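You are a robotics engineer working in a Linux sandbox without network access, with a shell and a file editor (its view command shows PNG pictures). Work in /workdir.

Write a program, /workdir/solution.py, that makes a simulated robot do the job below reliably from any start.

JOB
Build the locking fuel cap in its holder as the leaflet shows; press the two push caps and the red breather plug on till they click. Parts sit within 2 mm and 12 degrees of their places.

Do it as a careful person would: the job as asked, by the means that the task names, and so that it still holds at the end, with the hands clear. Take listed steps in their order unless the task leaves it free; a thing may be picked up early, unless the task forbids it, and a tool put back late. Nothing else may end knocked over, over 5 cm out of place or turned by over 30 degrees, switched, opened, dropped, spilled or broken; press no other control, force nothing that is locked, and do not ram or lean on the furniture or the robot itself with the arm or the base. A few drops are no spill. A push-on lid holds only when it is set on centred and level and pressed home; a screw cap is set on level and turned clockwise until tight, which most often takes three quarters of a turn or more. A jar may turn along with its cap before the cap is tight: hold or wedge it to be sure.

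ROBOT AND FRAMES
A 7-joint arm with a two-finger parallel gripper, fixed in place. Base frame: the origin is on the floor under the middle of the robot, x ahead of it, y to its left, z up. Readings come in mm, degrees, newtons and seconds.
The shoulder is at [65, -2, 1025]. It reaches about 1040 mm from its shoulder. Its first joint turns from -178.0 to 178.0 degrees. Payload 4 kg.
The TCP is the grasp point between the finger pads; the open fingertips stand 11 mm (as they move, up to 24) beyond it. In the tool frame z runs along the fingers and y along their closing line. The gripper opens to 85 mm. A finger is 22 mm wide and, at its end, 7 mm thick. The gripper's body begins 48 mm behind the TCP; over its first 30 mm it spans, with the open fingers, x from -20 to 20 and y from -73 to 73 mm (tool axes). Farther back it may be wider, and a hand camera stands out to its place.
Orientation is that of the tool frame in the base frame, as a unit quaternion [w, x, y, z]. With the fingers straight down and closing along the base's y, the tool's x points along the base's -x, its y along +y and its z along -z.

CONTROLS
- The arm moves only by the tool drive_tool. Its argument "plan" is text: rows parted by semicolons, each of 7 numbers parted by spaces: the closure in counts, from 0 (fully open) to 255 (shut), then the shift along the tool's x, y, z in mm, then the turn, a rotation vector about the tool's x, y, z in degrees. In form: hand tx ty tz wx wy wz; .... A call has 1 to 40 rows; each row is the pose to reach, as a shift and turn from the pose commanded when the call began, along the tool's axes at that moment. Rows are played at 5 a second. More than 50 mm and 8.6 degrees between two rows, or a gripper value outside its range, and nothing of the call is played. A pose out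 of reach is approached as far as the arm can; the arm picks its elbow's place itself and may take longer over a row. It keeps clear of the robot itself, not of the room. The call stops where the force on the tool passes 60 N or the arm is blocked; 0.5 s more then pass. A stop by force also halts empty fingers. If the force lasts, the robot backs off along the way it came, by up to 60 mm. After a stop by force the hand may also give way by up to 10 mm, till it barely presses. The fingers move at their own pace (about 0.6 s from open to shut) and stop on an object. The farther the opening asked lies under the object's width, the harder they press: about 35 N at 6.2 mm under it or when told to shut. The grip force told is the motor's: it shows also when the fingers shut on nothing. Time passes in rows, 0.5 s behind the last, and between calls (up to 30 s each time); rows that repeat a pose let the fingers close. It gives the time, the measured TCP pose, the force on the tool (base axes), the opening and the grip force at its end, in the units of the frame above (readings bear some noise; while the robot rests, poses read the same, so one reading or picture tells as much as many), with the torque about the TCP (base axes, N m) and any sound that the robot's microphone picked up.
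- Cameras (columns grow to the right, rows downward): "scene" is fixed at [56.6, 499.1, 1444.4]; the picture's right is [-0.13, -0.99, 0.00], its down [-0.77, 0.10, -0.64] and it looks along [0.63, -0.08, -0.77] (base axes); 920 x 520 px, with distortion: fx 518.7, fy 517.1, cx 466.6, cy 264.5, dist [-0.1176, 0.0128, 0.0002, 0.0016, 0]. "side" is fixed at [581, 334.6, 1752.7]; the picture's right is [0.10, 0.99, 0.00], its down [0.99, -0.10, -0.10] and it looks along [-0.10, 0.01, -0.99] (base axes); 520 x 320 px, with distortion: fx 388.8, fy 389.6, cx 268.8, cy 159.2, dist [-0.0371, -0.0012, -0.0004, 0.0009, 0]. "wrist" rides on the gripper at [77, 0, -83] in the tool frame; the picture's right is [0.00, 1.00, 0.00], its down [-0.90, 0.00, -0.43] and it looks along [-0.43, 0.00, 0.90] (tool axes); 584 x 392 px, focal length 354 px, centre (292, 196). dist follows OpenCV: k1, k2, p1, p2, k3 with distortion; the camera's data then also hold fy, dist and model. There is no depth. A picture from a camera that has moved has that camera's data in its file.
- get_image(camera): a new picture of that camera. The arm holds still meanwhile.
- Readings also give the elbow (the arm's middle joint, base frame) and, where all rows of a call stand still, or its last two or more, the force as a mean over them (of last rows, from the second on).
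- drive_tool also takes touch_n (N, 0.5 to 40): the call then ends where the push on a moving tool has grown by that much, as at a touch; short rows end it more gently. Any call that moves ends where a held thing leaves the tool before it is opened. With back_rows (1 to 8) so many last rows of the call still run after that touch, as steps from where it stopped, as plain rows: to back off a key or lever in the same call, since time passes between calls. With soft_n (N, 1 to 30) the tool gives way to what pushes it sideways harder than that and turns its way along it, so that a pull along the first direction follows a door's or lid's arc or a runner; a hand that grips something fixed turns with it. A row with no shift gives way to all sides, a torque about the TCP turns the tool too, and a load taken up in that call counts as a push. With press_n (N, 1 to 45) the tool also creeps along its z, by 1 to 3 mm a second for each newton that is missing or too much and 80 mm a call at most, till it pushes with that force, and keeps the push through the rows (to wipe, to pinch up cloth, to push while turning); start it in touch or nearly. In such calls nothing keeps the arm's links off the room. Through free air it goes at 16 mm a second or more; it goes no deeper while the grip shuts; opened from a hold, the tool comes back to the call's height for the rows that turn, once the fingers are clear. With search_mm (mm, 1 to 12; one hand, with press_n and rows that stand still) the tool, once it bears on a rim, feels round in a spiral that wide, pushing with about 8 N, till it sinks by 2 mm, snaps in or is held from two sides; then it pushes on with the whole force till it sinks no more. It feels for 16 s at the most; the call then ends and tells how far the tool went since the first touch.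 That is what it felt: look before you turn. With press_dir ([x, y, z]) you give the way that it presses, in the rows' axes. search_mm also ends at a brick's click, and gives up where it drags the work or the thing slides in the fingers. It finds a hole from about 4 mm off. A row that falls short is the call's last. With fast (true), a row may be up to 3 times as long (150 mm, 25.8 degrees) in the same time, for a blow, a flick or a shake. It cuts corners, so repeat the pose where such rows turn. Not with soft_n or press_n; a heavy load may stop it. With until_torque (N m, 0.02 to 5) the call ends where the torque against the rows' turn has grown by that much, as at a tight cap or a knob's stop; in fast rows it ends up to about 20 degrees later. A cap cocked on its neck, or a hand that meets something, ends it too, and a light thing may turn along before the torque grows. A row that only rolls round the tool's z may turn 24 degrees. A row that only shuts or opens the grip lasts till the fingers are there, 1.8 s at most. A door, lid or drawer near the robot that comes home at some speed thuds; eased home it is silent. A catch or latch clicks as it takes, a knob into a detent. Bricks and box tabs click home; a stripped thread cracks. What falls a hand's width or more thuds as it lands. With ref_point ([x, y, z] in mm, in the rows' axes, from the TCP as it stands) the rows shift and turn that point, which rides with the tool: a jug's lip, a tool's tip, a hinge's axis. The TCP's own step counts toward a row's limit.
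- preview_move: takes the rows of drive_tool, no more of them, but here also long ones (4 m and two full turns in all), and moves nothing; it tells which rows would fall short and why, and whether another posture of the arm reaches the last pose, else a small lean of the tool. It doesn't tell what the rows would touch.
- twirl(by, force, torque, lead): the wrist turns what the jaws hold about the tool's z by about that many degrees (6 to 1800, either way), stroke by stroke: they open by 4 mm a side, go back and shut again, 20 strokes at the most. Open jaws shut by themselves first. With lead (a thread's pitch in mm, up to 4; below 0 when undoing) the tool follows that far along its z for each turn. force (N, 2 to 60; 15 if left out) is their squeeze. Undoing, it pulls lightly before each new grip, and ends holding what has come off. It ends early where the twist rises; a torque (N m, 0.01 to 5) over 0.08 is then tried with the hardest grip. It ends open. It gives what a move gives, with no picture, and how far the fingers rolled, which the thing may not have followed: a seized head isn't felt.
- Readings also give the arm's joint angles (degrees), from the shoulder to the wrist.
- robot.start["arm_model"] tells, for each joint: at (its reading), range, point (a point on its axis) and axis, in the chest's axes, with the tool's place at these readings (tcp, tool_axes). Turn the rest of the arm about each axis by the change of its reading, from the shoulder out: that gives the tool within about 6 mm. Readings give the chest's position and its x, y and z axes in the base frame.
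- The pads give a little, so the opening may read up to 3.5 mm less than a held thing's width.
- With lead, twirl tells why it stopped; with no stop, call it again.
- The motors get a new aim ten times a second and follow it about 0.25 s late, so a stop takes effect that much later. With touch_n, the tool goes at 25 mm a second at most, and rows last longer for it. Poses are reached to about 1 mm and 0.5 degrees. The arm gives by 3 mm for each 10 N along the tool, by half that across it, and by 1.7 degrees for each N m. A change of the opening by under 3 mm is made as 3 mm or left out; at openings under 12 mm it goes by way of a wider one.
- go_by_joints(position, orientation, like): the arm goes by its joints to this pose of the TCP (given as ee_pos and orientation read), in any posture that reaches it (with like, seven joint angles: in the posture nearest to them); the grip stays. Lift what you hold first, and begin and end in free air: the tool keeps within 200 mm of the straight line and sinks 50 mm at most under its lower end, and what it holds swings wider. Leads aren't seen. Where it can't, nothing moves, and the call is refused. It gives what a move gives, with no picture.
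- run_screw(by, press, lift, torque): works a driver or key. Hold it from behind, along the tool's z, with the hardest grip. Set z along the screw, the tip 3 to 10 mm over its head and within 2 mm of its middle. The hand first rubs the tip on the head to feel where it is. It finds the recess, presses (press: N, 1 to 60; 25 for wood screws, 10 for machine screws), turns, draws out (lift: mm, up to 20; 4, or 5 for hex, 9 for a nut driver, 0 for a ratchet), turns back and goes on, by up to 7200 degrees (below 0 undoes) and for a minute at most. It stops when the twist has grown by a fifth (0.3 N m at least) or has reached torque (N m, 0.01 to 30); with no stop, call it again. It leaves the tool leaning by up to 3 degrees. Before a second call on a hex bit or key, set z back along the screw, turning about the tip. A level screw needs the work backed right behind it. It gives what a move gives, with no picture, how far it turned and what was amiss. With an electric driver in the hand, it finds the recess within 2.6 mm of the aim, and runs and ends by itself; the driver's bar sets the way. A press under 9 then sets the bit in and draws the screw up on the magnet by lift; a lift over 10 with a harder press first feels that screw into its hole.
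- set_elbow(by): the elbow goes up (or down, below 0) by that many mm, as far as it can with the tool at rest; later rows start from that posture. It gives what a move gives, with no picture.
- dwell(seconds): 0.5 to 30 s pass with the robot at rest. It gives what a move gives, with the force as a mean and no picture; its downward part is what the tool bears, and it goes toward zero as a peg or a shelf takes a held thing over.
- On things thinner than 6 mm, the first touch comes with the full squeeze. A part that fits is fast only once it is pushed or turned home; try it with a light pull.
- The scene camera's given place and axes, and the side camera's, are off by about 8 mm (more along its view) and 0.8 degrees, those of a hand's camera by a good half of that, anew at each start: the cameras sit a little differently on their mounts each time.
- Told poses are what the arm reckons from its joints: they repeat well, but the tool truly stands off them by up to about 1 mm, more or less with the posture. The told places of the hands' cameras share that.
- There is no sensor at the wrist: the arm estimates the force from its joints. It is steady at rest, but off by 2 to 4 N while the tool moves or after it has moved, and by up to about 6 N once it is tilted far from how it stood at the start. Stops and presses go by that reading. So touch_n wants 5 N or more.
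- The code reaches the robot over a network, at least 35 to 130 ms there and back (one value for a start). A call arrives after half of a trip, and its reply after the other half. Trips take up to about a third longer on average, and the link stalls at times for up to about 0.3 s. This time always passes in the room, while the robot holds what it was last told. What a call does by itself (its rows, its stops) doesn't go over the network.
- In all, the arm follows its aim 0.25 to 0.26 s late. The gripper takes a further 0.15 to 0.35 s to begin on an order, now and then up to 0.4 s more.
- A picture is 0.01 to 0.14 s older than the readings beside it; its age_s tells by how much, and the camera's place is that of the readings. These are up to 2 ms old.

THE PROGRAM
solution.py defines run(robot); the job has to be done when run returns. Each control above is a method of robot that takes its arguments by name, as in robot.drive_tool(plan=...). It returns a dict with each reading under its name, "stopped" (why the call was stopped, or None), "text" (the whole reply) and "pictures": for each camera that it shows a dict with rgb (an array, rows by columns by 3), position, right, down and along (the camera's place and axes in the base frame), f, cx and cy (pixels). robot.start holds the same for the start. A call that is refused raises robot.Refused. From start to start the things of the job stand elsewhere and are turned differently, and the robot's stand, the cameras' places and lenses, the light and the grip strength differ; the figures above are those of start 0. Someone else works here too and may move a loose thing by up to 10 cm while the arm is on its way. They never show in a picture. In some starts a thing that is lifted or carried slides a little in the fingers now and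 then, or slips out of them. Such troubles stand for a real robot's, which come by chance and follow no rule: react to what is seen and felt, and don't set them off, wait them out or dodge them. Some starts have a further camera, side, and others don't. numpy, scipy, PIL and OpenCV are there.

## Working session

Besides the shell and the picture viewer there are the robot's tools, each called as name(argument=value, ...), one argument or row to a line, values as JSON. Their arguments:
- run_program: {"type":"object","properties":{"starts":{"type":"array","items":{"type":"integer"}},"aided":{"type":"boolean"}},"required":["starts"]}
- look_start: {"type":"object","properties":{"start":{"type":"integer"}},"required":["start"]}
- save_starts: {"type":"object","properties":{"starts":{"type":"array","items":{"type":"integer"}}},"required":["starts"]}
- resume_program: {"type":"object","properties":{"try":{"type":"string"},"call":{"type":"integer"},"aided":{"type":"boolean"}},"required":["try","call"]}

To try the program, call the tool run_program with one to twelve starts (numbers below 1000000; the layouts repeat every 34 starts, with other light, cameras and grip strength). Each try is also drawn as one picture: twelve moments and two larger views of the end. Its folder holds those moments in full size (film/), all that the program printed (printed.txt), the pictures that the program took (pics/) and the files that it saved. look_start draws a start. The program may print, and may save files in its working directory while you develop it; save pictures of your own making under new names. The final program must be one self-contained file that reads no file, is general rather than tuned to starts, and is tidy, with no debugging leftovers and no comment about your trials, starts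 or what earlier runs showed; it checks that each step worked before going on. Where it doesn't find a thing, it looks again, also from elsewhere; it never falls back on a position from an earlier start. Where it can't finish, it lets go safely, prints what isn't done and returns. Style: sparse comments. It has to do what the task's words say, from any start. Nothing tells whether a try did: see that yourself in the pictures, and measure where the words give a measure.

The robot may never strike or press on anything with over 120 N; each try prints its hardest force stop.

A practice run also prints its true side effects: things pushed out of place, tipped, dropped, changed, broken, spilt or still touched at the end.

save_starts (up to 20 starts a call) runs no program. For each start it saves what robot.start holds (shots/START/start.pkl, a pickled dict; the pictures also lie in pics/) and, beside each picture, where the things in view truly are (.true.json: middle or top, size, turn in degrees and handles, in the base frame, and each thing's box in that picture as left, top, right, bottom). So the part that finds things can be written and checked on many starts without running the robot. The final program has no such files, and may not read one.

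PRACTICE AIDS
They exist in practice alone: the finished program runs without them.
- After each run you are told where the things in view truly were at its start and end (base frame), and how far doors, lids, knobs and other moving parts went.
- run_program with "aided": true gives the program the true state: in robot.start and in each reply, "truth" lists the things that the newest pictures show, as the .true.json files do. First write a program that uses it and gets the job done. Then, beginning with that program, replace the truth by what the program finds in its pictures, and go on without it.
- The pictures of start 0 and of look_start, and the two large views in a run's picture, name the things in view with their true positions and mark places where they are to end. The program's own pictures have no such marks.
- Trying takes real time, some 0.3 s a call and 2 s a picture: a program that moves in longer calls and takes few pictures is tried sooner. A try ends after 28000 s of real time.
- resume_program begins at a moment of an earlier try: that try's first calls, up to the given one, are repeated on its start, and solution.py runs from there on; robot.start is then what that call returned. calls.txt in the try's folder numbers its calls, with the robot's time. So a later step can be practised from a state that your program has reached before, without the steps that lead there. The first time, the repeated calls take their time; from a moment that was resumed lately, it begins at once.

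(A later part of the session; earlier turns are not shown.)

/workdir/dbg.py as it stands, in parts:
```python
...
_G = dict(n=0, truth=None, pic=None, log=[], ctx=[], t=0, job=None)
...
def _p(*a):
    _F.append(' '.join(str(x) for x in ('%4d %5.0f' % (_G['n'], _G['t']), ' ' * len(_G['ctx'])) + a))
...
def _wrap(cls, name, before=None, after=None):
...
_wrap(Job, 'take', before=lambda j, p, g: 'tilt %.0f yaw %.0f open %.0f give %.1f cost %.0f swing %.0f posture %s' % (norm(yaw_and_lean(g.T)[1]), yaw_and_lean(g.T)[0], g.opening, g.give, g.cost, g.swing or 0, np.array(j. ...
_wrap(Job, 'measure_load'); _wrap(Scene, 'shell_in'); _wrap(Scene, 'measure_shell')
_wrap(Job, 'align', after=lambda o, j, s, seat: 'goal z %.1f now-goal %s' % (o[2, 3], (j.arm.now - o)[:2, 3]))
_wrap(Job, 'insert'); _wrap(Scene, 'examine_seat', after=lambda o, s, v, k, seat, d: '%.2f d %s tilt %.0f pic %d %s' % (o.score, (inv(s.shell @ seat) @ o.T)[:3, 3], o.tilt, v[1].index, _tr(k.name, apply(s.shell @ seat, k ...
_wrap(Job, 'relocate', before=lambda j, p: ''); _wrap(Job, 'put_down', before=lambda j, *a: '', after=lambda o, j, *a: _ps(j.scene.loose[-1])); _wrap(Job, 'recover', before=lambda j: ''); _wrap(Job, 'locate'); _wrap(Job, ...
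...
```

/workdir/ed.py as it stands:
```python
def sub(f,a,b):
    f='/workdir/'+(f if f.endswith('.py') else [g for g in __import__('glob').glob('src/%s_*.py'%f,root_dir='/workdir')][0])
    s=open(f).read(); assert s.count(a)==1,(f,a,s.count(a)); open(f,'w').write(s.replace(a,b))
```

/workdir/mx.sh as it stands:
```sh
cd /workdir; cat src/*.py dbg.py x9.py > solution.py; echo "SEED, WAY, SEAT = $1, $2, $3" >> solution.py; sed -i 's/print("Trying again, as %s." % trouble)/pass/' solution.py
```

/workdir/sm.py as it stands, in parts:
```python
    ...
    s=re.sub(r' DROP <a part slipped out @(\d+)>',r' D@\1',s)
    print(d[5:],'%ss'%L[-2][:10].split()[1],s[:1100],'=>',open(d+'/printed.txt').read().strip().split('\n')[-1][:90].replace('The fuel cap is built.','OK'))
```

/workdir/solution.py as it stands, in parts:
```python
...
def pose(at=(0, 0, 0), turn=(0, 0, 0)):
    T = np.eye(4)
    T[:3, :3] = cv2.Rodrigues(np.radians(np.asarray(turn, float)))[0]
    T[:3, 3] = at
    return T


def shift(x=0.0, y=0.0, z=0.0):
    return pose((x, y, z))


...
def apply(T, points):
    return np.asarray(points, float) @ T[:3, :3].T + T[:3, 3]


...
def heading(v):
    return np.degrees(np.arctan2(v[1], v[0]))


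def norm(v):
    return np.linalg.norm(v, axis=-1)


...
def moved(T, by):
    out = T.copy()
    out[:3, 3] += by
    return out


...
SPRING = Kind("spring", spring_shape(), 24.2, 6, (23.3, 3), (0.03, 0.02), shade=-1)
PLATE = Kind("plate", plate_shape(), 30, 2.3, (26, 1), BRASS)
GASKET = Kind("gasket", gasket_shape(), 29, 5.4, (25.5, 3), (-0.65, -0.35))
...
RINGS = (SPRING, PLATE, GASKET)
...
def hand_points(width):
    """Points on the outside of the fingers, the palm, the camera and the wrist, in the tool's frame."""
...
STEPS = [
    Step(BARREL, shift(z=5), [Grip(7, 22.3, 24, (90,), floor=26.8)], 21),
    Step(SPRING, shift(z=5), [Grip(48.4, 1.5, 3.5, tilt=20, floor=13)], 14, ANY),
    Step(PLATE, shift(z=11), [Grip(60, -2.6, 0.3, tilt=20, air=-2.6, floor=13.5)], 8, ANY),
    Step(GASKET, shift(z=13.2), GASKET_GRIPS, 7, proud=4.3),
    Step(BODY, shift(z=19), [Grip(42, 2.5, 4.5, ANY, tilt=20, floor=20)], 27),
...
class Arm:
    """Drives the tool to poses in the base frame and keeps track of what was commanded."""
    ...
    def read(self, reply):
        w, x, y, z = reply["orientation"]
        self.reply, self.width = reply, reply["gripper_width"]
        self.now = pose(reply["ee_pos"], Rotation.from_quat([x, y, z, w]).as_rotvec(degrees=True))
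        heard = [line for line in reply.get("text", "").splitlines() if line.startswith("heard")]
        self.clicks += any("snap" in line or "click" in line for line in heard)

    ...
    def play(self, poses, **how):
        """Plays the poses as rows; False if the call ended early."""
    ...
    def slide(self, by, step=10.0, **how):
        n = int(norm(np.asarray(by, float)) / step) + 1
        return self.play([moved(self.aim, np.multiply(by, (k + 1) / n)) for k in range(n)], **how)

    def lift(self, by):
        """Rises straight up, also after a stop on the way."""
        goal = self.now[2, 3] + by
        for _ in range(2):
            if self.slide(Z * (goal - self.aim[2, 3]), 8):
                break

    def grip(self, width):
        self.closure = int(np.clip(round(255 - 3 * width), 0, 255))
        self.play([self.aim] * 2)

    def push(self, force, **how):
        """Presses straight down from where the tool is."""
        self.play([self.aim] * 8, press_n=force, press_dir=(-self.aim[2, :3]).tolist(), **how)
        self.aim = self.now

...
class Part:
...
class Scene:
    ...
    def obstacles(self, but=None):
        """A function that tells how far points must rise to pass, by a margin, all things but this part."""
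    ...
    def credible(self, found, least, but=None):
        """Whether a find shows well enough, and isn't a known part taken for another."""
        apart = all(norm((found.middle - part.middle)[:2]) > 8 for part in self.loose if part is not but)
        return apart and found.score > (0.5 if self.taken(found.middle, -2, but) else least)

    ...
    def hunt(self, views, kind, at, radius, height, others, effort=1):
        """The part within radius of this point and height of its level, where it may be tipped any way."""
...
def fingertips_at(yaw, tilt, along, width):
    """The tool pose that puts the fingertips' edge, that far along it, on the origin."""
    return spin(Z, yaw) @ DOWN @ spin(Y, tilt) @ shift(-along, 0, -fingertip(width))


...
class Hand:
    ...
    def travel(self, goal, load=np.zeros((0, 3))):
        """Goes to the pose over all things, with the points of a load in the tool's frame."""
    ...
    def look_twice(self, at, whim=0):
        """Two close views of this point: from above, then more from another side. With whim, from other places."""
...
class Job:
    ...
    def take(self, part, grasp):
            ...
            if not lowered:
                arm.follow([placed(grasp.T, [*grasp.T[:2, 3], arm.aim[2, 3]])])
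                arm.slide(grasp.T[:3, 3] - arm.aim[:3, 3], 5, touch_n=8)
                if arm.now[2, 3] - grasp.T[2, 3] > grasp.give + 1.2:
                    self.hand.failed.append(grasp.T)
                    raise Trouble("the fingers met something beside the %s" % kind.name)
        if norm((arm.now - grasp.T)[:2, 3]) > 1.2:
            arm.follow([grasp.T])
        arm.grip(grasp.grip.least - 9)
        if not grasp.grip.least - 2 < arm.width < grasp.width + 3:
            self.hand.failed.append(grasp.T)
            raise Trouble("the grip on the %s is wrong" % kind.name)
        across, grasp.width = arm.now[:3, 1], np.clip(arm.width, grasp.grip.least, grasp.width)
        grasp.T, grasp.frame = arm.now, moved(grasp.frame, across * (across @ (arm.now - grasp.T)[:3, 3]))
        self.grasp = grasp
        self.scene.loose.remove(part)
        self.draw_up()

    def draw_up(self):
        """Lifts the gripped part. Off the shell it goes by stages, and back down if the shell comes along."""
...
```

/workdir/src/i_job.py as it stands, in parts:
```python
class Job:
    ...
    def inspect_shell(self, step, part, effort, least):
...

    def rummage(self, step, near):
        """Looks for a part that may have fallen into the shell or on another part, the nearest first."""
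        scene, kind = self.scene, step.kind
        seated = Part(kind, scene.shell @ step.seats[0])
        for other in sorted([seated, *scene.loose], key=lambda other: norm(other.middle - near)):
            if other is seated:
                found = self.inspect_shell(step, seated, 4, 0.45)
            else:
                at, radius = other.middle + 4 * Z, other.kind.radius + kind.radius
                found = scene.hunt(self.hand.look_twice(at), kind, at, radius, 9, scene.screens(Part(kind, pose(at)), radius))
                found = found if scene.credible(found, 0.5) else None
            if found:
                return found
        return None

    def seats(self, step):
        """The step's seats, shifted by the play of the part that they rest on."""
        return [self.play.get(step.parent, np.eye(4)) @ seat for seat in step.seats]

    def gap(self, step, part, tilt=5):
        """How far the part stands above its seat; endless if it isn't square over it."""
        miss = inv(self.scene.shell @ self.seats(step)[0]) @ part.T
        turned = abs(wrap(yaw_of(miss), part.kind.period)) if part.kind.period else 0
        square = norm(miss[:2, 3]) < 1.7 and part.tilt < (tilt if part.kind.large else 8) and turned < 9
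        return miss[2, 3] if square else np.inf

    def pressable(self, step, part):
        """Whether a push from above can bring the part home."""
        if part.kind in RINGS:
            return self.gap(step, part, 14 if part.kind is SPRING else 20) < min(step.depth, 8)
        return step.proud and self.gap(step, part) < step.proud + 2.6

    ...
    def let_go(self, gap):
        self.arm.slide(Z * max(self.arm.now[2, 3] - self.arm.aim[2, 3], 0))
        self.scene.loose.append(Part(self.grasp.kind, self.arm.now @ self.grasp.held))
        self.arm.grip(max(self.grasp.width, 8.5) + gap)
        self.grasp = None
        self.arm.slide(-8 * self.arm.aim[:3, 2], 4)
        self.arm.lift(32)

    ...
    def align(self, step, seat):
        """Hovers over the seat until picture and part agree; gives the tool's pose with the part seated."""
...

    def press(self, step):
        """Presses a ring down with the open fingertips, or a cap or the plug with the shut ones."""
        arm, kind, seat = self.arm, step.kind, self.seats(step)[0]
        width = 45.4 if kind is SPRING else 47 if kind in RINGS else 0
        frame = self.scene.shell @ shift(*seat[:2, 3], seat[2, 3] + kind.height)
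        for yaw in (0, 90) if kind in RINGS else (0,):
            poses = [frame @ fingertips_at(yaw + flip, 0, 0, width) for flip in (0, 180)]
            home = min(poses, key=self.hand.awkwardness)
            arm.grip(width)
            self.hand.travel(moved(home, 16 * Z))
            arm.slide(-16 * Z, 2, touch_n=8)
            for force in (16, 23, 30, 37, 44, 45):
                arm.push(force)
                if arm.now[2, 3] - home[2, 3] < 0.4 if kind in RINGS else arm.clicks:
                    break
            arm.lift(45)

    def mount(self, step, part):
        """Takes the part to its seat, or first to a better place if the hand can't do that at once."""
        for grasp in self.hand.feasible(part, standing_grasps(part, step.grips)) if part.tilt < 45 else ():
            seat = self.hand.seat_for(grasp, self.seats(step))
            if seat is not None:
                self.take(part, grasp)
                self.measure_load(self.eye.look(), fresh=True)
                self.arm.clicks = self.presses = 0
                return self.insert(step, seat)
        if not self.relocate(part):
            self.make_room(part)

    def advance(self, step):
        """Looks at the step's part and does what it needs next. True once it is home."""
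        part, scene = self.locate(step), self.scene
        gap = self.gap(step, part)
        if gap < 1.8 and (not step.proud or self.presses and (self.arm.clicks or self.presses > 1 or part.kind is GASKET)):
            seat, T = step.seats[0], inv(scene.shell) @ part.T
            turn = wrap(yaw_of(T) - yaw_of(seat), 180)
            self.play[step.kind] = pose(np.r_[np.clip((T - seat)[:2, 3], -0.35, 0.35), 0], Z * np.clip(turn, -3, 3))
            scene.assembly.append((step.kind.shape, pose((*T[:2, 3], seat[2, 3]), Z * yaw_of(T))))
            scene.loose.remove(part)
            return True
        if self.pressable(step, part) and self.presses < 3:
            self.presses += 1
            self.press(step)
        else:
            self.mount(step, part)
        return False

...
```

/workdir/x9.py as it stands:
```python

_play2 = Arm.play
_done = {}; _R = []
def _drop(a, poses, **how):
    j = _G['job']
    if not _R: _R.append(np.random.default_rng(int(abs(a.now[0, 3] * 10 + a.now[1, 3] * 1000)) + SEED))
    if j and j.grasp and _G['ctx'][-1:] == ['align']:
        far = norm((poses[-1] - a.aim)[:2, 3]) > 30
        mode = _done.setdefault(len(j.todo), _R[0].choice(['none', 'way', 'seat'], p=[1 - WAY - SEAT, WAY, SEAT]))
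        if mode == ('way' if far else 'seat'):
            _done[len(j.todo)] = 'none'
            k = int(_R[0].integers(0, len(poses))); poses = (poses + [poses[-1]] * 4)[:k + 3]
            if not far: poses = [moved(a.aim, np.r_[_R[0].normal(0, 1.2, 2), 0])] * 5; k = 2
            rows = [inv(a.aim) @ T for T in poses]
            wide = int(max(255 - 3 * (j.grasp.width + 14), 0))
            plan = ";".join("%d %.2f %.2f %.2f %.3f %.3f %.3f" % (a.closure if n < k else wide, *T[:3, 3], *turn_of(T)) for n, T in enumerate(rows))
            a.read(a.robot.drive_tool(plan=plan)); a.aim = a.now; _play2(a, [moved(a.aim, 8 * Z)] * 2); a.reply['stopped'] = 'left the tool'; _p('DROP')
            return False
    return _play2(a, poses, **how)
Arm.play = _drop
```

```bash
cd /workdir && cat > t2.py <<'E'
from ed import sub
sub('i','''        arm.grip(grasp.grip.least - 9)
        if not grasp''','''        self.pinch(part, grasp)
        self.draw_up()

    def pinch(self, part, grasp):
        """Shuts the fingers on the part; lightly on a thin disc that lies flat, as it pops out of a hard grip."""
        arm, kind = self.arm, part.kind
        lightly = kind.height < 3 and self.scene.obstacles(but=part)(apply(grasp.T, hand_points(grasp.width)), 0.5) > 1
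        for squeeze in (1.2, 4.6) if lightly else (9,):
            arm.grip(grasp.grip.least - squeeze)
            if arm.reply["finger_force"] > 2:
                break
        if not grasp''')
sub('i','''        self.scene.loose.remove(part)
        self.draw_up()
''','''        self.scene.loose.remove(part)
''')
sub('dbg.py','''_wrap(Job, 'measure_load');''','''_g0 = Arm.grip
def _g1(a, w):
    _g0(a, w)
    if _G['ctx'][-1:] == ['pinch']: _p('grip %.1f -> w %.1f f %.1f z %.1f' % (w, a.width, a.reply['finger_force'], a.now[2, 3]))
Arm.grip = _g1
_wrap(Job, 'pinch'); _wrap(Job, 'measure_load');''')
E
python t2.py && ./mx.sh 7 0.35 0.2 && python -c "exec(open('solution.py').read())"
```

```text
(no output)
```

run_program(
  starts=[103,104,106,112,121,124],
  aided=true,
)

```text
start 103: the program ran to its end; ended at 980 s after 578 calls; force stops 0; side effects: none; picture: runs/050_start103/film.png
truly, at the start (base frame, mm): fuel cap barrel middle [614.0, 470.0, 755.0], turned 45.0 degrees; seal spring middle [309.0, 576.0, 763.0], turned -65.0 degrees; seal plate middle [349.0, 489.0, 761.0], turned -65.0 degrees; rubber gasket middle [222.0, 536.0, 762.0], turned -65.0 degrees; latch body middle [426.0, 322.0, 749.0], turned -76.0 degrees; drive cam middle [492.0, 504.0, 745.0], turned 15.0 degrees; brass latch middle [632.0, 198.0, 757.0], turned -64.0 degrees; brass latch middle [650.0, 143.0, 757.0], turned -78.0 degrees; latch cover middle [675.0, 240.0, 761.0], turned -62.0 degrees; push cap middle [364.0, 304.0, 745.0], turned -98.0 degrees; push cap middle [670.0, 379.0, 745.0], turned 169.0 degrees; breather plug middle [630.0, 101.0, 758.0], turned 92.0 degrees; fuel cap shell middle [522.0, 395.0, 771.0], turned -45.0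 degrees; ring board middle [286.0, 513.0, 751.0], turned -65.0 degrees
truly, at the end (base frame, mm): fuel cap barrel middle [522.0, 395.0, 768.0], turned -46.0 degrees; seal spring middle [522.0, 395.0, 756.0], turned 23.0 degrees; seal plate middle [523.0, 395.0, 760.0], turned -95.0 degrees; rubber gasket middle [522.0, 395.0, 764.0], turned -82.0 degrees; latch body middle [522.0, 395.0, 776.0], turned 134.0 degrees; drive cam middle [522.0, 395.0, 779.0], turned -50.0 degrees; brass latch middle [534.0, 382.0, 779.0], turned -46.0 degrees; brass latch middle [510.0, 407.0, 779.0], turned 134.0 degrees; latch cover middle [522.0, 395.0, 786.0], turned -46.0 degrees; push cap middle [533.0, 405.0, 792.0], turned -112.0 degrees; push cap middle [512.0, 385.0, 792.0], turned -170.0 degrees; breather plug middle [522.0, 395.0, 790.0], turned 122.0 degrees; fuel cap shell middle [522.0, 395.0, 771.0], turned -46.0 degrees; leaflet middle [649.0, 636.0, 873.0], turned -44.0 degrees; latch board middle [642.0, 172.0, 751.0], turned -72.0 degrees; ring board middle [286.0, 513.0, 751.0], turned -65.0 degrees
The fuel cap is built.

start 104: the program ran to its end; ended at 988 s after 476 calls; force stops 0; side effects: none; picture: runs/050_start104/film.png
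truly, at the start (base frame, mm): fuel cap barrel middle [471.0, 378.0, 755.0], turned 138.0 degrees; seal spring middle [357.0, 581.0, 763.0], turned -34.0 degrees; seal plate middle [436.0, 527.0, 761.0], turned -34.0 degrees; rubber gasket middle [303.0, 501.0, 762.0], turned -34.0 degrees; latch body middle [427.0, 305.0, 749.0], turned -42.0 degrees; drive cam middle [786.0, 149.0, 745.0], turned 88.0 degrees; brass latch middle [594.0, 116.0, 757.0], turned -47.0 degrees; brass latch middle [627.0, 68.0, 757.0], turned -61.0 degrees; latch cover middle [622.0, 169.0, 761.0], turned -45.0 degrees; push cap middle [455.0, 199.0, 745.0], turned 51.0 degrees; push cap middle [523.0, 221.0, 745.0], turned 32.0 degrees; breather plug middle [597.0, 2.0, 758.0], turned 143.0 degrees; fuel cap shell middle [522.0, 324.0, 771.0], turned -45.0 degrees; ring board middle [370.0, 514.0, 751.0], turned -34.0 degrees; latch board middle [611.0, 94.0, 751.0], turned -55.0 degrees
truly, at the end (base frame, mm): fuel cap barrel middle [522.0, 324.0, 768.0], turned 135.0 degrees; seal spring middle [522.0, 323.0, 756.0], turned -61.0 degrees; seal plate middle [522.0, 324.0, 760.0], turned -52.0 degrees; rubber gasket middle [523.0, 324.0, 764.0], turned -64.0 degrees; latch body middle [522.0, 324.0, 776.0], turned -45.0 degrees; drive cam middle [618.0, 168.0, 767.0], turned 89.0 degrees; brass latch middle [594.0, 116.0, 757.0], turned -47.0 degrees; brass latch middle [627.0, 68.0, 757.0], turned -61.0 degrees; latch cover middle [622.0, 169.0, 761.0], turned -45.0 degrees; push cap middle [455.0, 199.0, 745.0], turned 51.0 degrees; push cap middle [523.0, 221.0, 745.0], turned 32.0 degrees; breather plug middle [597.0, 2.0, 758.0], turned 143.0 degrees
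Stopped, as the cam wasn't found. Not fitted: cam, latch, latch, cover, cap, cap, plug.

start 106: the program ran to its end; ended at 2049 s after 878 calls; force stops 0; side effects: none; picture: runs/050_start106/film.png
truly, at the start (base frame, mm): fuel cap barrel middle [720.0, 141.0, 755.0], turned 17.0 degrees; seal spring middle [257.0, 538.0, 763.0], turned -53.0 degrees; seal plate middle [315.0, 462.0, 761.0], turned -53.0 degrees; rubber gasket middle [181.0, 480.0, 762.0], turned -53.0 degrees; latch body middle [98.0, 531.0, 749.0], turned -63.0 degrees; drive cam middle [337.0, 262.0, 745.0], turned -73.0 degrees; brass latch middle [533.0, 212.0, 757.0], turned -37.0 degrees; brass latch middle [573.0, 170.0, 757.0], turned -51.0 degrees; latch cover middle [552.0, 269.0, 761.0], turned -35.0 degrees; push cap middle [656.0, 386.0, 745.0], turned 171.0 degrees; push cap middle [414.0, 234.0, 745.0], turned -58.0 degrees; breather plug middle [716.0, 382.0, 746.0], turned 119.0 degrees; fuel cap shell middle [416.0, 359.0, 771.0], turned -45.0 degrees; latch board middle [554.0, 193.0, 751.0], turned -45.0 degrees; ring board middle [248.0, 471.0, 751.0], turned -53.0 degrees; leaflet middle [521.0, 607.0, 873.0], turned -49.0 degrees
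truly, at the end (base frame, mm): fuel cap barrel middle [415.0, 359.0, 768.0], turned 137.0 degrees; seal spring middle [416.0, 360.0, 756.0], turned -80.0 degrees; seal plate middle [413.0, 357.0, 764.0], turned -92.0 degrees; rubber gasket middle [181.0, 480.0, 762.0], turned -53.0 degrees; latch body middle [98.0, 531.0, 749.0], turned -63.0 degrees; drive cam middle [337.0, 262.0, 745.0], turned -73.0 degrees; brass latch middle [533.0, 212.0, 757.0], turned -37.0 degrees; brass latch middle [502.0, 167.0, 757.0], turned -39.0 degrees; latch cover middle [552.0, 269.0, 761.0], turned -35.0 degrees; push cap middle [656.0, 386.0, 745.0], turned 171.0 degrees; push cap middle [414.0, 234.0, 745.0], turned -58.0 degrees; breather plug middle [716.0, 382.0, 746.0], turned 119.0 degrees; fuel cap shell middle [415.0, 359.0, 771.0], turned -43.0 degrees; ring board middle [248.0, 471.0, 751.0], turned -53.0 degrees; latch board middle [554.0, 193.0, 751.0], turned -45.0 degrees; leaflet middle [521.0, 607.0, 873.0], turned -49.0 degrees
Stopped, as the plate couldn't be fitted. Not fitted: plate, gasket, body, cam, latch, latch, cover, cap, cap, plug.

start 112: the program ran to its end; ended at 1007 s after 591 calls; force stops 0; side effects: none; picture: runs/050_start112/film.png
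truly, at the start (base frame, mm): fuel cap barrel middle [682.0, 166.0, 767.0], turned -57.0 degrees; seal spring middle [344.0, 471.0, 763.0], turned -34.0 degrees; seal plate middle [423.0, 417.0, 761.0], turned -34.0 degrees; rubber gasket middle [290.0, 392.0, 762.0], turned -34.0 degrees; latch body middle [550.0, 472.0, 749.0], turned 131.0 degrees; drive cam middle [449.0, 285.0, 745.0], turned -14.0 degrees; brass latch middle [698.0, 125.0, 757.0], turned -49.0 degrees; brass latch middle [729.0, 76.0, 757.0], turned -63.0 degrees; latch cover middle [728.0, 177.0, 761.0], turned -47.0 degrees; push cap middle [652.0, 289.0, 745.0], turned -105.0 degrees; push cap middle [634.0, 142.0, 757.0], turned -168.0 degrees; breather plug middle [736.0, 7.0, 758.0], turned 103.0 degrees; fuel cap shell middle [557.0, 288.0, 771.0], turned -45.0 degrees; latch board middle [715.0, 103.0, 751.0], turned -57.0 degrees
truly, at the end (base frame, mm): fuel cap barrel middle [557.0, 289.0, 768.0], turned -43.0 degrees; seal spring middle [557.0, 289.0, 756.0], turned -65.0 degrees; seal plate middle [558.0, 288.0, 760.0], turned -64.0 degrees; rubber gasket middle [558.0, 289.0, 764.0], turned -25.0 degrees; latch body middle [558.0, 289.0, 776.0], turned -44.0 degrees; brass latch middle [545.0, 301.0, 779.0], turned 136.0 degrees; brass latch middle [570.0, 277.0, 779.0], turned -45.0 degrees; latch cover middle [558.0, 289.0, 786.0], turned -44.0 degrees; push cap middle [547.0, 278.0, 792.0], turned -73.0 degrees; push cap middle [568.0, 299.0, 792.0], turned -141.0 degrees; breather plug middle [558.0, 289.0, 790.0], turned 157.0 degrees; fuel cap shell middle [558.0, 289.0, 771.0], turned -44.0 degrees; latch board middle [715.0, 102.0, 751.0], turned -57.0 degrees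; ring board middle [356.0, 405.0, 751.0], turned -34.0 degrees; leaflet middle [838.0, 414.0, 873.0], turned -51.0 degrees
The fuel cap is built.

start 121: the program ran to its end; ended at 1334 s after 750 calls; force stops 0; side effects: none; picture: runs/050_start121/film.png
truly, at the start (base frame, mm): fuel cap barrel middle [465.0, 327.0, 755.0], turned 96.0 degrees; seal spring middle [289.0, 596.0, 763.0], turned -38.0 degrees; seal plate middle [364.0, 537.0, 761.0], turned -38.0 degrees; rubber gasket middle [229.0, 521.0, 762.0], turned -38.0 degrees; latch body middle [535.0, 501.0, 749.0], turned 166.0 degrees; drive cam middle [628.0, 196.0, 757.0], turned 100.0 degrees; brass latch middle [578.0, 181.0, 757.0], turned -12.0 degrees; brass latch middle [632.0, 161.0, 757.0], turned -26.0 degrees; latch cover middle [571.0, 241.0, 761.0], turned -10.0 degrees; push cap middle [673.0, 405.0, 745.0], turned -168.0 degrees; push cap middle [845.0, 350.0, 745.0], turned -126.0 degrees; breather plug middle [672.0, 92.0, 758.0], turned 39.0 degrees; ring board middle [297.0, 529.0, 751.0], turned -38.0 degrees
truly, at the end (base frame, mm): fuel cap barrel middle [522.0, 395.0, 768.0], turned 135.0 degrees; seal spring middle [522.0, 395.0, 756.0], turned -16.0 degrees; seal plate middle [522.0, 395.0, 760.0], turned -54.0 degrees; rubber gasket middle [523.0, 395.0, 764.0], turned -63.0 degrees; latch body middle [522.0, 395.0, 776.0], turned 135.0 degrees; drive cam middle [522.0, 395.0, 779.0], turned -45.0 degrees; brass latch middle [510.0, 407.0, 779.0], turned 134.0 degrees; brass latch middle [534.0, 383.0, 779.0], turned -45.0 degrees; latch cover middle [522.0, 395.0, 786.0], turned -45.0 degrees; push cap middle [532.0, 405.0,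 792.0], turned -147.0 degrees; push cap middle [512.0, 385.0, 792.0], turned -51.0 degrees; breather plug middle [522.0, 395.0, 790.0], turned 69.0 degrees; fuel cap shell middle [522.0, 395.0, 771.0], turned -45.0 degrees; latch board middle [605.0, 173.0, 751.0], turned -20.0 degrees; leaflet middle [703.0, 607.0, 873.0], turned -51.0 degrees; ring board middle [297.0, 529.0, 751.0], turned -38.0 degrees
The fuel cap is built.

start 124: the program ran to its end; ended at 1379 s after 825 calls; force stops 0; side effects: none; picture: runs/050_start124/film.png
truly, at the start (base frame, mm): fuel cap barrel middle [678.0, 251.0, 747.0], turned 128.0 degrees; seal spring middle [196.0, 552.0, 763.0], turned -37.0 degrees; seal plate middle [273.0, 495.0, 761.0], turned -37.0 degrees; rubber gasket middle [139.0, 475.0, 762.0], turned -37.0 degrees; latch body middle [389.0, 444.0, 753.0], turned 151.0 degrees; drive cam middle [590.0, 129.0, 757.0], turned -36.0 degrees; brass latch middle [556.0, 231.0, 757.0], turned -50.0 degrees; brass latch middle [587.0, 181.0, 757.0], turned -64.0 degrees; latch cover middle [587.0, 282.0, 761.0], turned -48.0 degrees; push cap middle [688.0, 318.0, 745.0], turned 118.0 degrees; breather plug middle [582.0, 60.0, 746.0], turned 59.0 degrees; ring board middle [206.0, 485.0, 751.0], turned -37.0 degrees; fuel cap shell middle [451.0, 395.0, 771.0], turned -45.0 degrees
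truly, at the end (base frame, mm): fuel cap barrel middle [452.0, 395.0, 768.0], turned 134.0 degrees; seal spring middle [452.0, 394.0, 756.0], turned 44.0 degrees; seal plate middle [452.0, 395.0, 760.0], turned -117.0 degrees; rubber gasket middle [452.0, 395.0, 764.0], turned -40.0 degrees; latch body middle [451.0, 395.0, 776.0], turned -46.0 degrees; drive cam middle [452.0, 395.0, 779.0], turned -48.0 degrees; brass latch middle [439.0, 407.0, 779.0], turned 134.0 degrees; brass latch middle [463.0, 382.0, 779.0], turned -46.0 degrees; latch cover middle [452.0, 394.0, 786.0], turned -46.0 degrees; push cap middle [462.0, 405.0, 792.0], turned -150.0 degrees; push cap middle [441.0, 385.0, 792.0], turned -48.0 degrees; breather plug middle [452.0, 394.0, 790.0], turned -109.0 degrees; fuel cap shell middle [452.0, 395.0, 771.0], turned -46.0 degrees; latch board middle [573.0, 208.0, 751.0], turned -58.0 degrees; leaflet middle [620.0, 582.0, 873.0], turned -43.0 degrees; ring board middle [206.0, 485.0, 751.0], turned -37.0 degrees
The fuel cap is built.
```

```bash
cd /workdir && export OMP_NUM_THREADS=1 OPENBLAS_NUM_THREADS=1 && python - <<'E'
s=open('sm.py').read()
s=s.replace("r' DROP <a part slipped out @(\\d+)>'","r' DROP <rt slipped out pic \\d+ @(\\d+)>'")
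s=s.replace("    print(d[5:],","    s=re.sub(r' (seat\\(0\\.[0-4][^)]*\\) hu|hu|ex)\\(0\\.[0-3]\\d d\\d\\d+ [^)]*\\)','.',s)\n    print(d[5:],")
open('sm.py','w').write(s)
E
python sm.py 50 | cut -c1-800; awk '/== 5 cam/{f=1} f' runs/050_start104/log.txt | grep -v 'fit pic\| lag ' | cut -c1-150 | sed -n 8,26p; awk '/== 2 plate/{f=1} f' runs/050_start106/log.txt | grep -v 'fit pic\| lag \|advance\|recover\|touch_n' | cut -c1-150 | head -30
```

```text
050_start103 980s z740.41 n12|barrel RELOC D@61|spring D@109 seat(0.72 -0.3 -0.2 8.1 p37)|plate D@162. SRCH0|gasket D@220 seat(0.57 -0.9 0.4 3.9 p74) hu(0.81 d0 t7/6) RELOC <rt slipped out pic 80 @242> seat(0.61 -0.4 -0.5 2.5 p82) hu(0.83 d1 t6/6)|cam D@309|latch D@355. SRCH0|latch D@411|cover D@461|cap D@485|cap D@521 => OK
050_start104 988s z739.85 n12|spring D@78|gasket D@133|cam RELOC D@219. SRCH0 SRCH1 RUM...... SRCH2 SRCH3 SRCH4 RUM.. seat(0.25 -0.3 -0.3 -0.8 p114) hu(0.49 d132 t87/0) RELOC ROOM <hand can't get at pic 114 @329> seat(0.21 0.1 0.3 -0.1 p116) hu(0.57 d190 t88/0) RELOC ROOM <hand can't get at pic 116 @336> seat(0.20 0.1 0.3 -0.1 p118) hu(0.44 d179 t88/0) SRCH0 SRCH1 RUM...... SRCH2 SRCH3 SRCH4 RUM...... SRCH5 => Stopped, as the cam wasn't found. Not fitted: cam, latch, latch, cover, cap, cap, plug.
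050_start106 2049s z739.96 n12|barrel seat(0.40 0.2 0.2 -0.2 p21)|plate D@108 seat(0.46 -0.2 -0.1 4.5 p40) hu(0.90 d0 t19/20) <has moved in the fingers pic 47 @130>. SRCH0 SRCH1. RUM....... seat(0.48 -0.3 -0.4 5.7 p74) hu(0.83 d0 t21/21) <grip on is wrong pic 76 @211> seat(0.53 -0.5 -0.1 5.6 p78) hu(0.93 d0 t20/20) <has moved in the fingers pic 85 @234>. SRCH0 SRCH1 RUM....... seat(0.40 -0.3 -0.1 5.2 p110) hu(0.87 d1 t20/20) <has moved in the fingers pic 117 @318>. SRCH0 SRCH1. RUM....... seat(0.51 0.3 0.8 3.7 p144) hu(0.88 d0 t20/19) <grip on is wrong pic 146 @399> seat(0.62 0.7 0.3 3.0 p148) hu(0.90 d0 t13/13) <grip on is wrong pic 150 @414> seat(0.45 -0.5 -0.1 5.6 p152) hu(0.87 d0 t19/20) <grip on is wrong pic 154 @429> seat(0.44 -0.5 -0.3 5.4 p156) hu(0.87 d1 t19/20) <grip on is wrong 
050_start112 1007s z740.48 n12|gasket D@137|body D@176 seat(0.11 0.1 0.7 0.3 p58) hu(0.65 d1 t68/68) RELOC|latch D@310. SRCH0 ex(0.86 d1 t90/90) RELOC ex(0.85 d0 t90/90) RELOC|cover D@404. SRCH0|plug D@540. SRCH0 => OK
050_start121 1334s z739.98 n12|spring D@76 seat(0.43 0.0 -0.5 -1.5 p29) hu(0.49 d70 t15/0) SRCH0|plate D@134|gasket D@156. SRCH0 ex(0.89 d0 t6/6)|body D@233 seat(0.20 -0.1 0.5 -0.2 p77) hu(0.63 d1 t68/68) RELOC|cam D@309 seat(0.18 0.3 0.3 1.8 p101) hu(0.45 d79 t87/90) SRCH0 ex(0.73 d0 t90/90) RELOC ex(0.73 d0 t90/90) RELOC ex(0.83 d1 t0/180)|latch D@405. SRCH0 ex(0.80 d0 t90/90) RELOC|latch D@480|cover D@502. SRCH0 ex(0.95 d0 t18/18)|cap RELOC D@579. SRCH0 ex(0.82 d0 t90/89) RELOC|cap RELOC <isn't where it was pic 200 @656> RELOC D@693 seat(0.82 0.4 0.2 3.9 p211) => OK
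050_start124 1379s z739.97 n12|barrel ex(0.73 d1 t90/90) RELOC D@65. SRCH0 ex(0.57 d1 t90/90) RELOC|spring D@143. SRCH0 ex(0.88 d0 t15/15)|plate D@199 seat(0.00 0.2 0.3 -0.2 p65) hu(0.77 d1 t39/39)|gasket D@257 seat(0.58 1.0 0.8 -1.2 p85) hu(0.85 d1 t7/8) RELOC <didn't come up pic 89 @275> seat(0.60 -0.6 -0.4 3.0 p91) hu(0.84 d0 t8/7) RELOC <didn't come up pic 96 @295>|body ex(0.70 d0 t13/13) D@337 seat(0.18 0.3 -0.5 -0.2 p108) hu(0.62 d0 t68/68) RELOC|cam D@411. SRCH0 RELOC|latch D@519 RELOC|cap D@617 seat(0.64 -0.3 -1.0 3.8 p193)|cap D@649. SRCH0 ex(0.81 d0 t180/180) RELOC ex(0.83 d1 t90/89) RELOC <grip on is wrong pic 212 @691> ex(0.94 d0 t90/89) RELOC|plug ex(0.78 d0 t180/180) RELOC ex(0.77 d0 t90/90) RELOC D@808 => OK
 197   317    take -> w 13.3 f 26.7
 197   317    put_down 
 199   321     . {'touch_n': 7} z 766.6 F [0.6, 0.2, 3.2] w 13.3  
 203   326    put_down -> cam 0.00 at [720.27   0.02 740.06] yaw 60 tilt 0 TRUE d[ 65.7 149.   -0.1] yaw 88.0 tilt 0 foot 740.0
 203   326  advance ======== 5 cam
 208   332     hunt -> cam 0.77 at [720.65   0.07 740.24] yaw -121 tilt 1 TRUE d[ 0.3 -0.  -0.2] yaw 59.0 tilt 0 foot 740.0 pic 65
 208   332    examine -> cam 0.76 at [720.63   0.26 739.86] yaw 59 tilt 0 TRUE d[ 0.4 -0.3  0.1] yaw 59.0 tilt 0 foot 740.0 pic 65
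 208   332   take tilt 0 yaw 149 open 27 give 1.0 cost 3 swing 0 posture [ 72.36  64.78 -30.89]
 213   345    . {'touch_n': 8} z 769.7 F [-0.4, 0.1, 0.3] w 27.3  
 215   346     grip 4.2 -> w 13.3 f 23.4 z 770.0
 216   348   take -> w 13.3 f 23.4
 219   351     DROP
 219   351     TROUBLE a part slipped out pic 68
 219   351  recover 
 220   352  advance ======== 5 cam
 225   360    examine -> cam 0.00 at [581.4  226.11 739.85] yaw 0 tilt 0 TRUE d[ 36.6 -58.1  22.1] yaw 89.0 tilt 0 foot 762.0 pic 70
 225   360    search_for ('cam', 0)
 230   368    search_for -> []
 230   368    search_for ('cam', 1)
  95   158    examine -> plate 0.95 at [315.49 462.   759.96] yaw 0 tilt 0 TRUE d[-0.5 -0.  -0.1] yaw -53.0 tilt 0 foot 760.0 pic 34
  95   158   take tilt 0 yaw -120 open 74 give 2.9 cost 3 swing 0 posture [203.86  44.23  -1.04]
 102   168     grip 51.0 -> w 59.6 f 32.3 z 776.4
 103   170   take -> w 59.6 f 32.1
 108   175     DROP
 108   175     TROUBLE a part slipped out pic 38
 114   184    examine_seat -> 0.46 d [-0.19 -0.1   4.54] tilt 2 pic 40 TRUE d[3.8 0.4 3.9] yaw -70.0 tilt 20 foot 750.0
 114   184    hunt -> plate 0.90 at [419.64 359.89 763.17] yaw -30 tilt 19 TRUE d[-0.   0.1 -0.3] yaw -70.0 tilt 20 foot 750.0 pic 40
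 114   184   take tilt 19 yaw 180 open 74 give 1.1 cost 14 swing 0 posture [140.42  68.31 -33.23]
 121   203     grip 58.8 -> w 60.0 f 2.7 z 782.3
 129   206   take -> w 59.1 f 0.1
 130   206    TROUBLE the plate has moved in the fingers pic 47
 131   208   put_down 
 137   218   put_down -> plate 0.00 at [619.48  23.93 739.25] yaw -0 tilt 0 TRUE d[-199.5  329.1   23.6] yaw -65.0 tilt 21 foot 752.0
 142   224    examine -> plate 0.00 at [619.49  23.93 739.96] yaw 0 tilt 0 TRUE d[-199.5  329.1   22.9] yaw -65.0 tilt 21 foot 752.0 pic 49
 142   224    search_for ('plate', 0)
 147   230    search_for -> []
 147   230    search_for ('plate', 1)
 158   242    search_for -> ['plate 0.21 at [312.51 459.44 759.96] yaw -0 tilt 0 TRUE d[ 107.5 -106.4    2.9] yaw -65.0 tilt 21 foot 752.0']
 163   252     hunt -> plate 0.20 at [315.57 461.88 769.98] yaw -109 tilt 41 TRUE d[ 104.8 -109.5   -6.9] yaw -65.0 tilt 21 foot 752.0 pic 58
 163   252    examine -> plate 0.17 at [312.94 462.   759.96] yaw -0 tilt 0 TRUE d[ 107.1 -109.     2.9] yaw -65.0 tilt 21 foot 752.0 pic 58
 163   252    rummage 
 168   268     hunt -> plate 0.12 at [582.22 178.95 750.23] yaw -39 tilt 22 TRUE d[-162.5  173.7   12.7] yaw -65.0 tilt 21 foot 752.0 pic 60
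 173   284     hunt -> plate 0.09 at [500.57 188.24 766.69] yaw -176 tilt 28 TRUE d[-81.1 164.8  -3.7] yaw -65.0 tilt 21 foot 752.0 pic 62
 178   300     hunt -> plate 0.28 at [552.37 269.31 756.43] yaw -64 tilt 19 TRUE d[-132.6   83.4    6.5] yaw -65.0 tilt 21 foot 752.0 pic 64
 183   320     hunt -> plate 0.00 at [414.43 234.11 748.76] yaw 0 tilt 0 TRUE d[  5.6 118.9  14.1] yaw -65.0 tilt 21 foot 752.0 pic 66
 188   338     hunt -> plate 0.00 at [620.23 386.63 743.2 ] yaw -100 tilt 11 TRUE d[-200.2  -33.8   19.7] yaw -65.0 tilt 21 foot 752.0 pic 68
 193   356     hunt -> plate 0.00 at [355.26 256.14 770.54] yaw 60 tilt 27 TRUE d[65.2 97.  -7.6] yaw -65.0 tilt 21 foot 752.0 pic 70
 198   376     hunt -> plate 0.00 at [716.84 382.6  749.96] yaw 0 tilt 0 TRUE d[-296.8  -29.6   12.9] yaw -65.0 tilt 21 foot 752.0 pic 72
 203   391     examine_seat -> 0.48 d [-0.32 -0.42  5.73] tilt 1 pic 74 TRUE d[ 4.2 -6.   3.9] yaw -65.0 tilt 21 foot 752.0
```

```bash
cd /workdir && cat > t2.py <<'E'
from ed import sub
sub('e','''    def push(self, force, **how):
        """Presses straight down from where the tool is."""
        self.play([self.aim] * 8, press_n''','''    def push(self, force, by=np.zeros(3), **how):
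        """Presses straight down from where the tool is, going sideways by so much meanwhile."""
        self.play([moved(self.aim, by * k / 7) for k in range(8)], press_n''')
sub('i','''    def gap(self, step, part, tilt=5):''','''    def gap(self, step, part, tilt=5, astray=1.7):''')
sub('i','''norm(miss[:2, 3]) < 1.7 and''','''norm(miss[:2, 3]) < astray and''')
sub('i','''        if part.kind in RINGS:
            return self.gap(step, part, 14 if part.kind is SPRING else 20) < min(step.depth, 8)
''','''        if part.kind in RINGS:
            return (self.gap(step, part, 14) if part.kind is SPRING else self.gap(step, part, 26, 5.5)) < 8.5
''')
s=open('src/i_job.py').read()
a=s.index('    def press(self'); b=s.index('    def mount(self')
s=s[:a]+'''    def press(self, step, part):
        """Presses a cap or the plug down with the shut fingertips, a ring with the open ones."""
        arm, kind, seat = self.arm, step.kind, self.seats(step)[0]
        width = 45.4 if kind is SPRING else 47 if kind in RINGS else 0
        frame, astray = self.scene.shell @ shift(*seat[:2, 3], seat[2, 3] + kind.height), np.zeros(3)
        if kind in (PLATE, GASKET) and norm((part.T - frame)[:2, 3]) > 1.5:
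            # The ring has caught on the inner wall, and is drawn to the middle under the fingertips.
            astray = np.r_[(part.T - frame)[:2, 3], 0]
            frame = pose(frame[:3, 3], Z * (heading(astray) + 90))
        for yaw in (0, 90) if kind in RINGS else (0,):
            poses = [frame @ fingertips_at(yaw + flip, 0, 0, width) for flip in (0, 180)]
            home = min(poses, key=self.hand.awkwardness)
            arm.grip(width)
            self.hand.travel(moved(home, 18 * Z + astray * (yaw == 0)))
            arm.slide(-18 * Z, 2, touch_n=8)
            if astray.any() and yaw == 0:
                arm.push(8, -astray)
            for force in (16, 23, 30, 37, 44, 45):
                arm.push(force)
                if arm.now[2, 3] - home[2, 3] < 0.4 if kind in RINGS else arm.clicks:
                    break
            arm.lift(45)

'''+s[b:]
s=s.replace('self.press(step)','self.press(step, part)')
s=s.replace('''sorted([seated, *scene.loose], key=lambda other: norm(other.middle - near)):''','''[seated, *sorted(scene.loose, key=lambda other: norm(other.middle - near))]:''')
a=s.index('    def rummage(self'); b=s.index('    def seats(self')
s=s[:a]+'''    def rummage(self, step, near):
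        """Looks for a part that may have fallen into the shell or on another part, the nearest first."""
        scene, kind = self.scene, step.kind
        found = self.inspect_shell(step, Part(kind, scene.shell), 4, 0.45)
        for other in sorted(scene.loose, key=lambda other: norm(other.middle - near)) if not found else ():
            at, radius = other.middle + 4 * Z, other.kind.radius + kind.radius
            screens = scene.screens(Part(kind, pose(at)), radius)
            guess = scene.hunt(self.hand.look_twice(at), kind, at, radius, 9, screens)
            if scene.credible(guess, 0.5):
                return guess
        return found

'''+s[b:]
open('src/i_job.py','w').write(s)
sub('dbg.py',"_wrap(Job, 'press', before=lambda j, s:","_wrap(Job, 'press', before=lambda j, s, p:")
E
python t2.py; cat > x11.py <<'E'

del STEPS[4:], STEPS[0]
_ins = Job.insert; _once = set()
def _i(j, step, seat):
    if step in _once: return _ins(j, step, seat)
    _once.add(step); rng = np.random.default_rng(int(abs(j.arm.now[0, 3] * 100)))
    j.align(step, seat); a = rng.uniform(0, 6.3); r = rng.uniform(2.2, 4.2)
    j.arm.slide(np.array([r * np.cos(a), r * np.sin(a), 0])); _p('DROP'); j.let_go(12)
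Job.insert = _i
E
cat src/*.py dbg.py x11.py > solution.py
```

```text
(no output)
```

run_program(
  starts=[106,107,110,113],
  aided=true,
)

```text
start 106: the program ran to its end; ended at 268 s after 153 calls; force stops 0; side effects: none; picture: runs/051_start106/film.png
truly, at the start (base frame, mm): fuel cap barrel middle [720.0, 141.0, 755.0], turned 17.0 degrees; seal spring middle [257.0, 538.0, 763.0], turned -53.0 degrees; seal plate middle [315.0, 462.0, 761.0], turned -53.0 degrees; rubber gasket middle [181.0, 480.0, 762.0], turned -53.0 degrees; latch body middle [98.0, 531.0, 749.0], turned -63.0 degrees; drive cam middle [337.0, 262.0, 745.0], turned -73.0 degrees; brass latch middle [533.0, 212.0, 757.0], turned -37.0 degrees; brass latch middle [573.0, 170.0, 757.0], turned -51.0 degrees; latch cover middle [552.0, 269.0, 761.0], turned -35.0 degrees; push cap middle [656.0, 386.0, 745.0], turned 171.0 degrees; push cap middle [414.0, 234.0, 745.0], turned -58.0 degrees; breather plug middle [716.0, 382.0, 746.0], turned 119.0 degrees; fuel cap shell middle [416.0, 359.0, 771.0], turned -45.0 degrees; latch board middle [554.0, 193.0, 751.0], turned -45.0 degrees; ring board middle [248.0, 471.0, 751.0], turned -53.0 degrees; leaflet middle [521.0, 607.0, 873.0], turned -49.0 degrees
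truly, at the end (base frame, mm): fuel cap barrel middle [720.0, 141.0, 755.0], turned 17.0 degrees; seal spring middle [415.0, 358.0, 756.0], turned -79.0 degrees; seal plate middle [415.0, 358.0, 760.0], turned -61.0 degrees; rubber gasket middle [416.0, 359.0, 764.0], turned -112.0 degrees; latch body middle [98.0, 531.0, 749.0], turned -63.0 degrees; drive cam middle [337.0, 262.0, 745.0], turned -73.0 degrees; brass latch middle [533.0, 212.0, 757.0], turned -37.0 degrees; brass latch middle [573.0, 170.0, 757.0], turned -51.0 degrees; latch cover middle [552.0, 269.0, 761.0], turned -35.0 degrees; push cap middle [656.0, 386.0, 745.0], turned 171.0 degrees; push cap middle [414.0, 234.0, 745.0], turned -58.0 degrees; breather plug middle [716.0, 382.0, 746.0], turned 119.0 degrees; fuel cap shell middle [416.0, 359.0, 771.0], turned -42.0 degrees; ring board middle [248.0, 471.0, 751.0], turned -53.0 degrees; latch board middle [554.0, 193.0, 751.0], turned -45.0 degrees; leaflet middle [521.0, 607.0, 873.0], turned -49.0 degrees
The fuel cap is built.

start 107: the program ran to its end; ended at 336 s after 191 calls; force stops 0; side effects: none; picture: runs/051_start107/film.png
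truly, at the start (base frame, mm): fuel cap barrel middle [610.0, 415.0, 755.0], turned -60.0 degrees; seal spring middle [378.0, 463.0, 763.0], turned -27.0 degrees; seal plate middle [463.0, 420.0, 761.0], turned -27.0 degrees; rubber gasket middle [334.0, 378.0, 762.0], turned -27.0 degrees; latch body middle [380.0, 544.0, 749.0], turned -168.0 degrees; drive cam middle [842.0, 108.0, 757.0], turned -173.0 degrees; brass latch middle [727.0, 153.0, 757.0], turned -32.0 degrees; brass latch middle [771.0, 116.0, 757.0], turned -46.0 degrees; latch cover middle [740.0, 212.0, 761.0], turned -30.0 degrees; push cap middle [665.0, 258.0, 745.0], turned 117.0 degrees; push cap middle [563.0, 182.0, 745.0], turned -105.0 degrees; breather plug middle [478.0, 246.0, 746.0], turned -58.0 degrees; fuel cap shell middle [557.0, 288.0, 771.0], turned -45.0 degrees; ring board middle [399.0, 399.0, 751.0], turned -27.0 degrees; latch board middle [749.0, 137.0, 751.0], turned -40.0 degrees
truly, at the end (base frame, mm): fuel cap barrel middle [610.0, 415.0, 755.0], turned -60.0 degrees; seal spring middle [557.0, 289.0, 756.0], turned -43.0 degrees; seal plate middle [558.0, 289.0, 760.0], turned -42.0 degrees; rubber gasket middle [557.0, 289.0, 764.0], turned 3.0 degrees; latch body middle [380.0, 544.0, 749.0], turned -168.0 degrees; drive cam middle [842.0, 108.0, 757.0], turned -173.0 degrees; brass latch middle [727.0, 153.0, 757.0], turned -32.0 degrees; brass latch middle [771.0, 116.0, 757.0], turned -46.0 degrees; latch cover middle [740.0, 212.0, 761.0], turned -30.0 degrees; push cap middle [665.0, 258.0, 745.0], turned 117.0 degrees; push cap middle [563.0, 182.0, 745.0], turned -105.0 degrees; breather plug middle [478.0, 246.0, 746.0], turned -58.0 degrees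; fuel cap shell middle [557.0, 289.0, 771.0], turned -45.0 degrees; ring board middle [399.0, 399.0, 751.0], turned -27.0 degrees; leaflet middle [769.0, 470.0, 873.0], turned -51.0 degrees; latch board middle [749.0, 137.0, 751.0], turned -40.0 degrees
The fuel cap is built.

start 110: the program ran to its end; ended at 283 s after 182 calls; force stops 0; side effects: none; picture: runs/051_start110/film.png
truly, at the start (base frame, mm): fuel cap barrel middle [654.0, 276.0, 755.0], turned -84.0 degrees; seal spring middle [370.0, 424.0, 763.0], turned -44.0 degrees; seal plate middle [438.0, 357.0, 761.0], turned -44.0 degrees; rubber gasket middle [303.0, 355.0, 762.0], turned -44.0 degrees; latch body middle [648.0, 363.0, 749.0], turned -27.0 degrees; drive cam middle [807.0, 248.0, 745.0], turned -160.0 degrees; brass latch middle [686.0, 114.0, 757.0], turned -43.0 degrees; brass latch middle [722.0, 68.0, 757.0], turned -57.0 degrees; latch cover middle [711.0, 168.0, 761.0], turned -41.0 degrees; push cap middle [632.0, 212.0, 745.0], turned -23.0 degrees; push cap middle [533.0, 0.0, 745.0], turned 127.0 degrees; breather plug middle [524.0, 96.0, 746.0], turned -159.0 degrees; ring board middle [371.0, 356.0, 751.0], turned -44.0 degrees; fuel cap shell middle [557.0, 288.0, 771.0], turned -45.0 degrees
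truly, at the end (base frame, mm): fuel cap barrel middle [654.0, 276.0, 755.0], turned -84.0 degrees; seal spring middle [557.0, 288.0, 756.0], turned -11.0 degrees; seal plate middle [557.0, 288.0, 760.0], turned -57.0 degrees; rubber gasket middle [558.0, 288.0, 764.0], turned -14.0 degrees; latch body middle [648.0, 363.0, 749.0], turned -27.0 degrees; drive cam middle [807.0, 248.0, 745.0], turned -160.0 degrees; brass latch middle [686.0, 114.0, 757.0], turned -43.0 degrees; brass latch middle [722.0, 68.0, 757.0], turned -57.0 degrees; latch cover middle [711.0, 168.0, 761.0], turned -41.0 degrees; push cap middle [632.0, 212.0, 745.0], turned -23.0 degrees; push cap middle [533.0, 0.0, 745.0], turned 127.0 degrees; breather plug middle [524.0, 96.0, 746.0], turned -159.0 degrees; fuel cap shell middle [557.0, 288.0, 771.0], turned -45.0 degrees; ring board middle [371.0, 356.0, 751.0], turned -44.0 degrees; latch board middle [705.0, 93.0, 751.0], turned -51.0 degrees; leaflet middle [804.0, 472.0, 873.0], turned -54.0 degrees
The fuel cap is built.

start 113: the program ran to its end; ended at 399 s after 230 calls; force stops 0; side effects: none; picture: runs/051_start113/film.png
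truly, at the start (base frame, mm): fuel cap barrel middle [587.0, 28.0, 755.0], turned 8.0 degrees; seal spring middle [258.0, 506.0, 763.0], turned -22.0 degrees; seal plate middle [347.0, 470.0, 761.0], turned -22.0 degrees; rubber gasket middle [222.0, 417.0, 762.0], turned -22.0 degrees; latch body middle [444.0, 272.0, 749.0], turned -19.0 degrees; drive cam middle [346.0, 266.0, 745.0], turned -36.0 degrees; brass latch middle [650.0, 193.0, 757.0], turned -12.0 degrees; brass latch middle [705.0, 173.0, 757.0], turned -26.0 degrees; latch cover middle [643.0, 252.0, 761.0], turned -10.0 degrees; push cap middle [427.0, 146.0, 745.0], turned 62.0 degrees; push cap middle [420.0, 361.0, 745.0], turned -30.0 degrees; breather plug middle [523.0, 81.0, 746.0], turned 42.0 degrees; latch board middle [677.0, 185.0, 751.0], turned -20.0 degrees
truly, at the end (base frame, mm): fuel cap barrel middle [587.0, 28.0, 755.0], turned 8.0 degrees; seal spring middle [522.0, 324.0, 756.0], turned -99.0 degrees; seal plate middle [522.0, 324.0, 760.0], turned -53.0 degrees; rubber gasket middle [521.0, 323.0, 764.0], turned -24.0 degrees; latch body middle [444.0, 272.0, 749.0], turned -19.0 degrees; drive cam middle [346.0, 266.0, 745.0], turned -36.0 degrees; brass latch middle [650.0, 193.0, 757.0], turned -12.0 degrees; brass latch middle [705.0, 173.0, 757.0], turned -26.0 degrees; latch cover middle [643.0, 252.0, 761.0], turned -10.0 degrees; push cap middle [427.0, 146.0, 745.0], turned 62.0 degrees; push cap middle [420.0, 361.0, 745.0], turned -30.0 degrees; breather plug middle [523.0, 81.0, 746.0], turned 42.0 degrees; fuel cap shell middle [521.0, 324.0, 771.0], turned -44.0 degrees; latch board middle [677.0, 185.0, 751.0], turned -20.0 degrees; ring board middle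 [285.0, 443.0, 751.0], turned -22.0 degrees; leaflet middle [651.0, 608.0, 873.0], turned -55.0 degrees
Trying again, as the gasket didn't come up.
The fuel cap is built.
```

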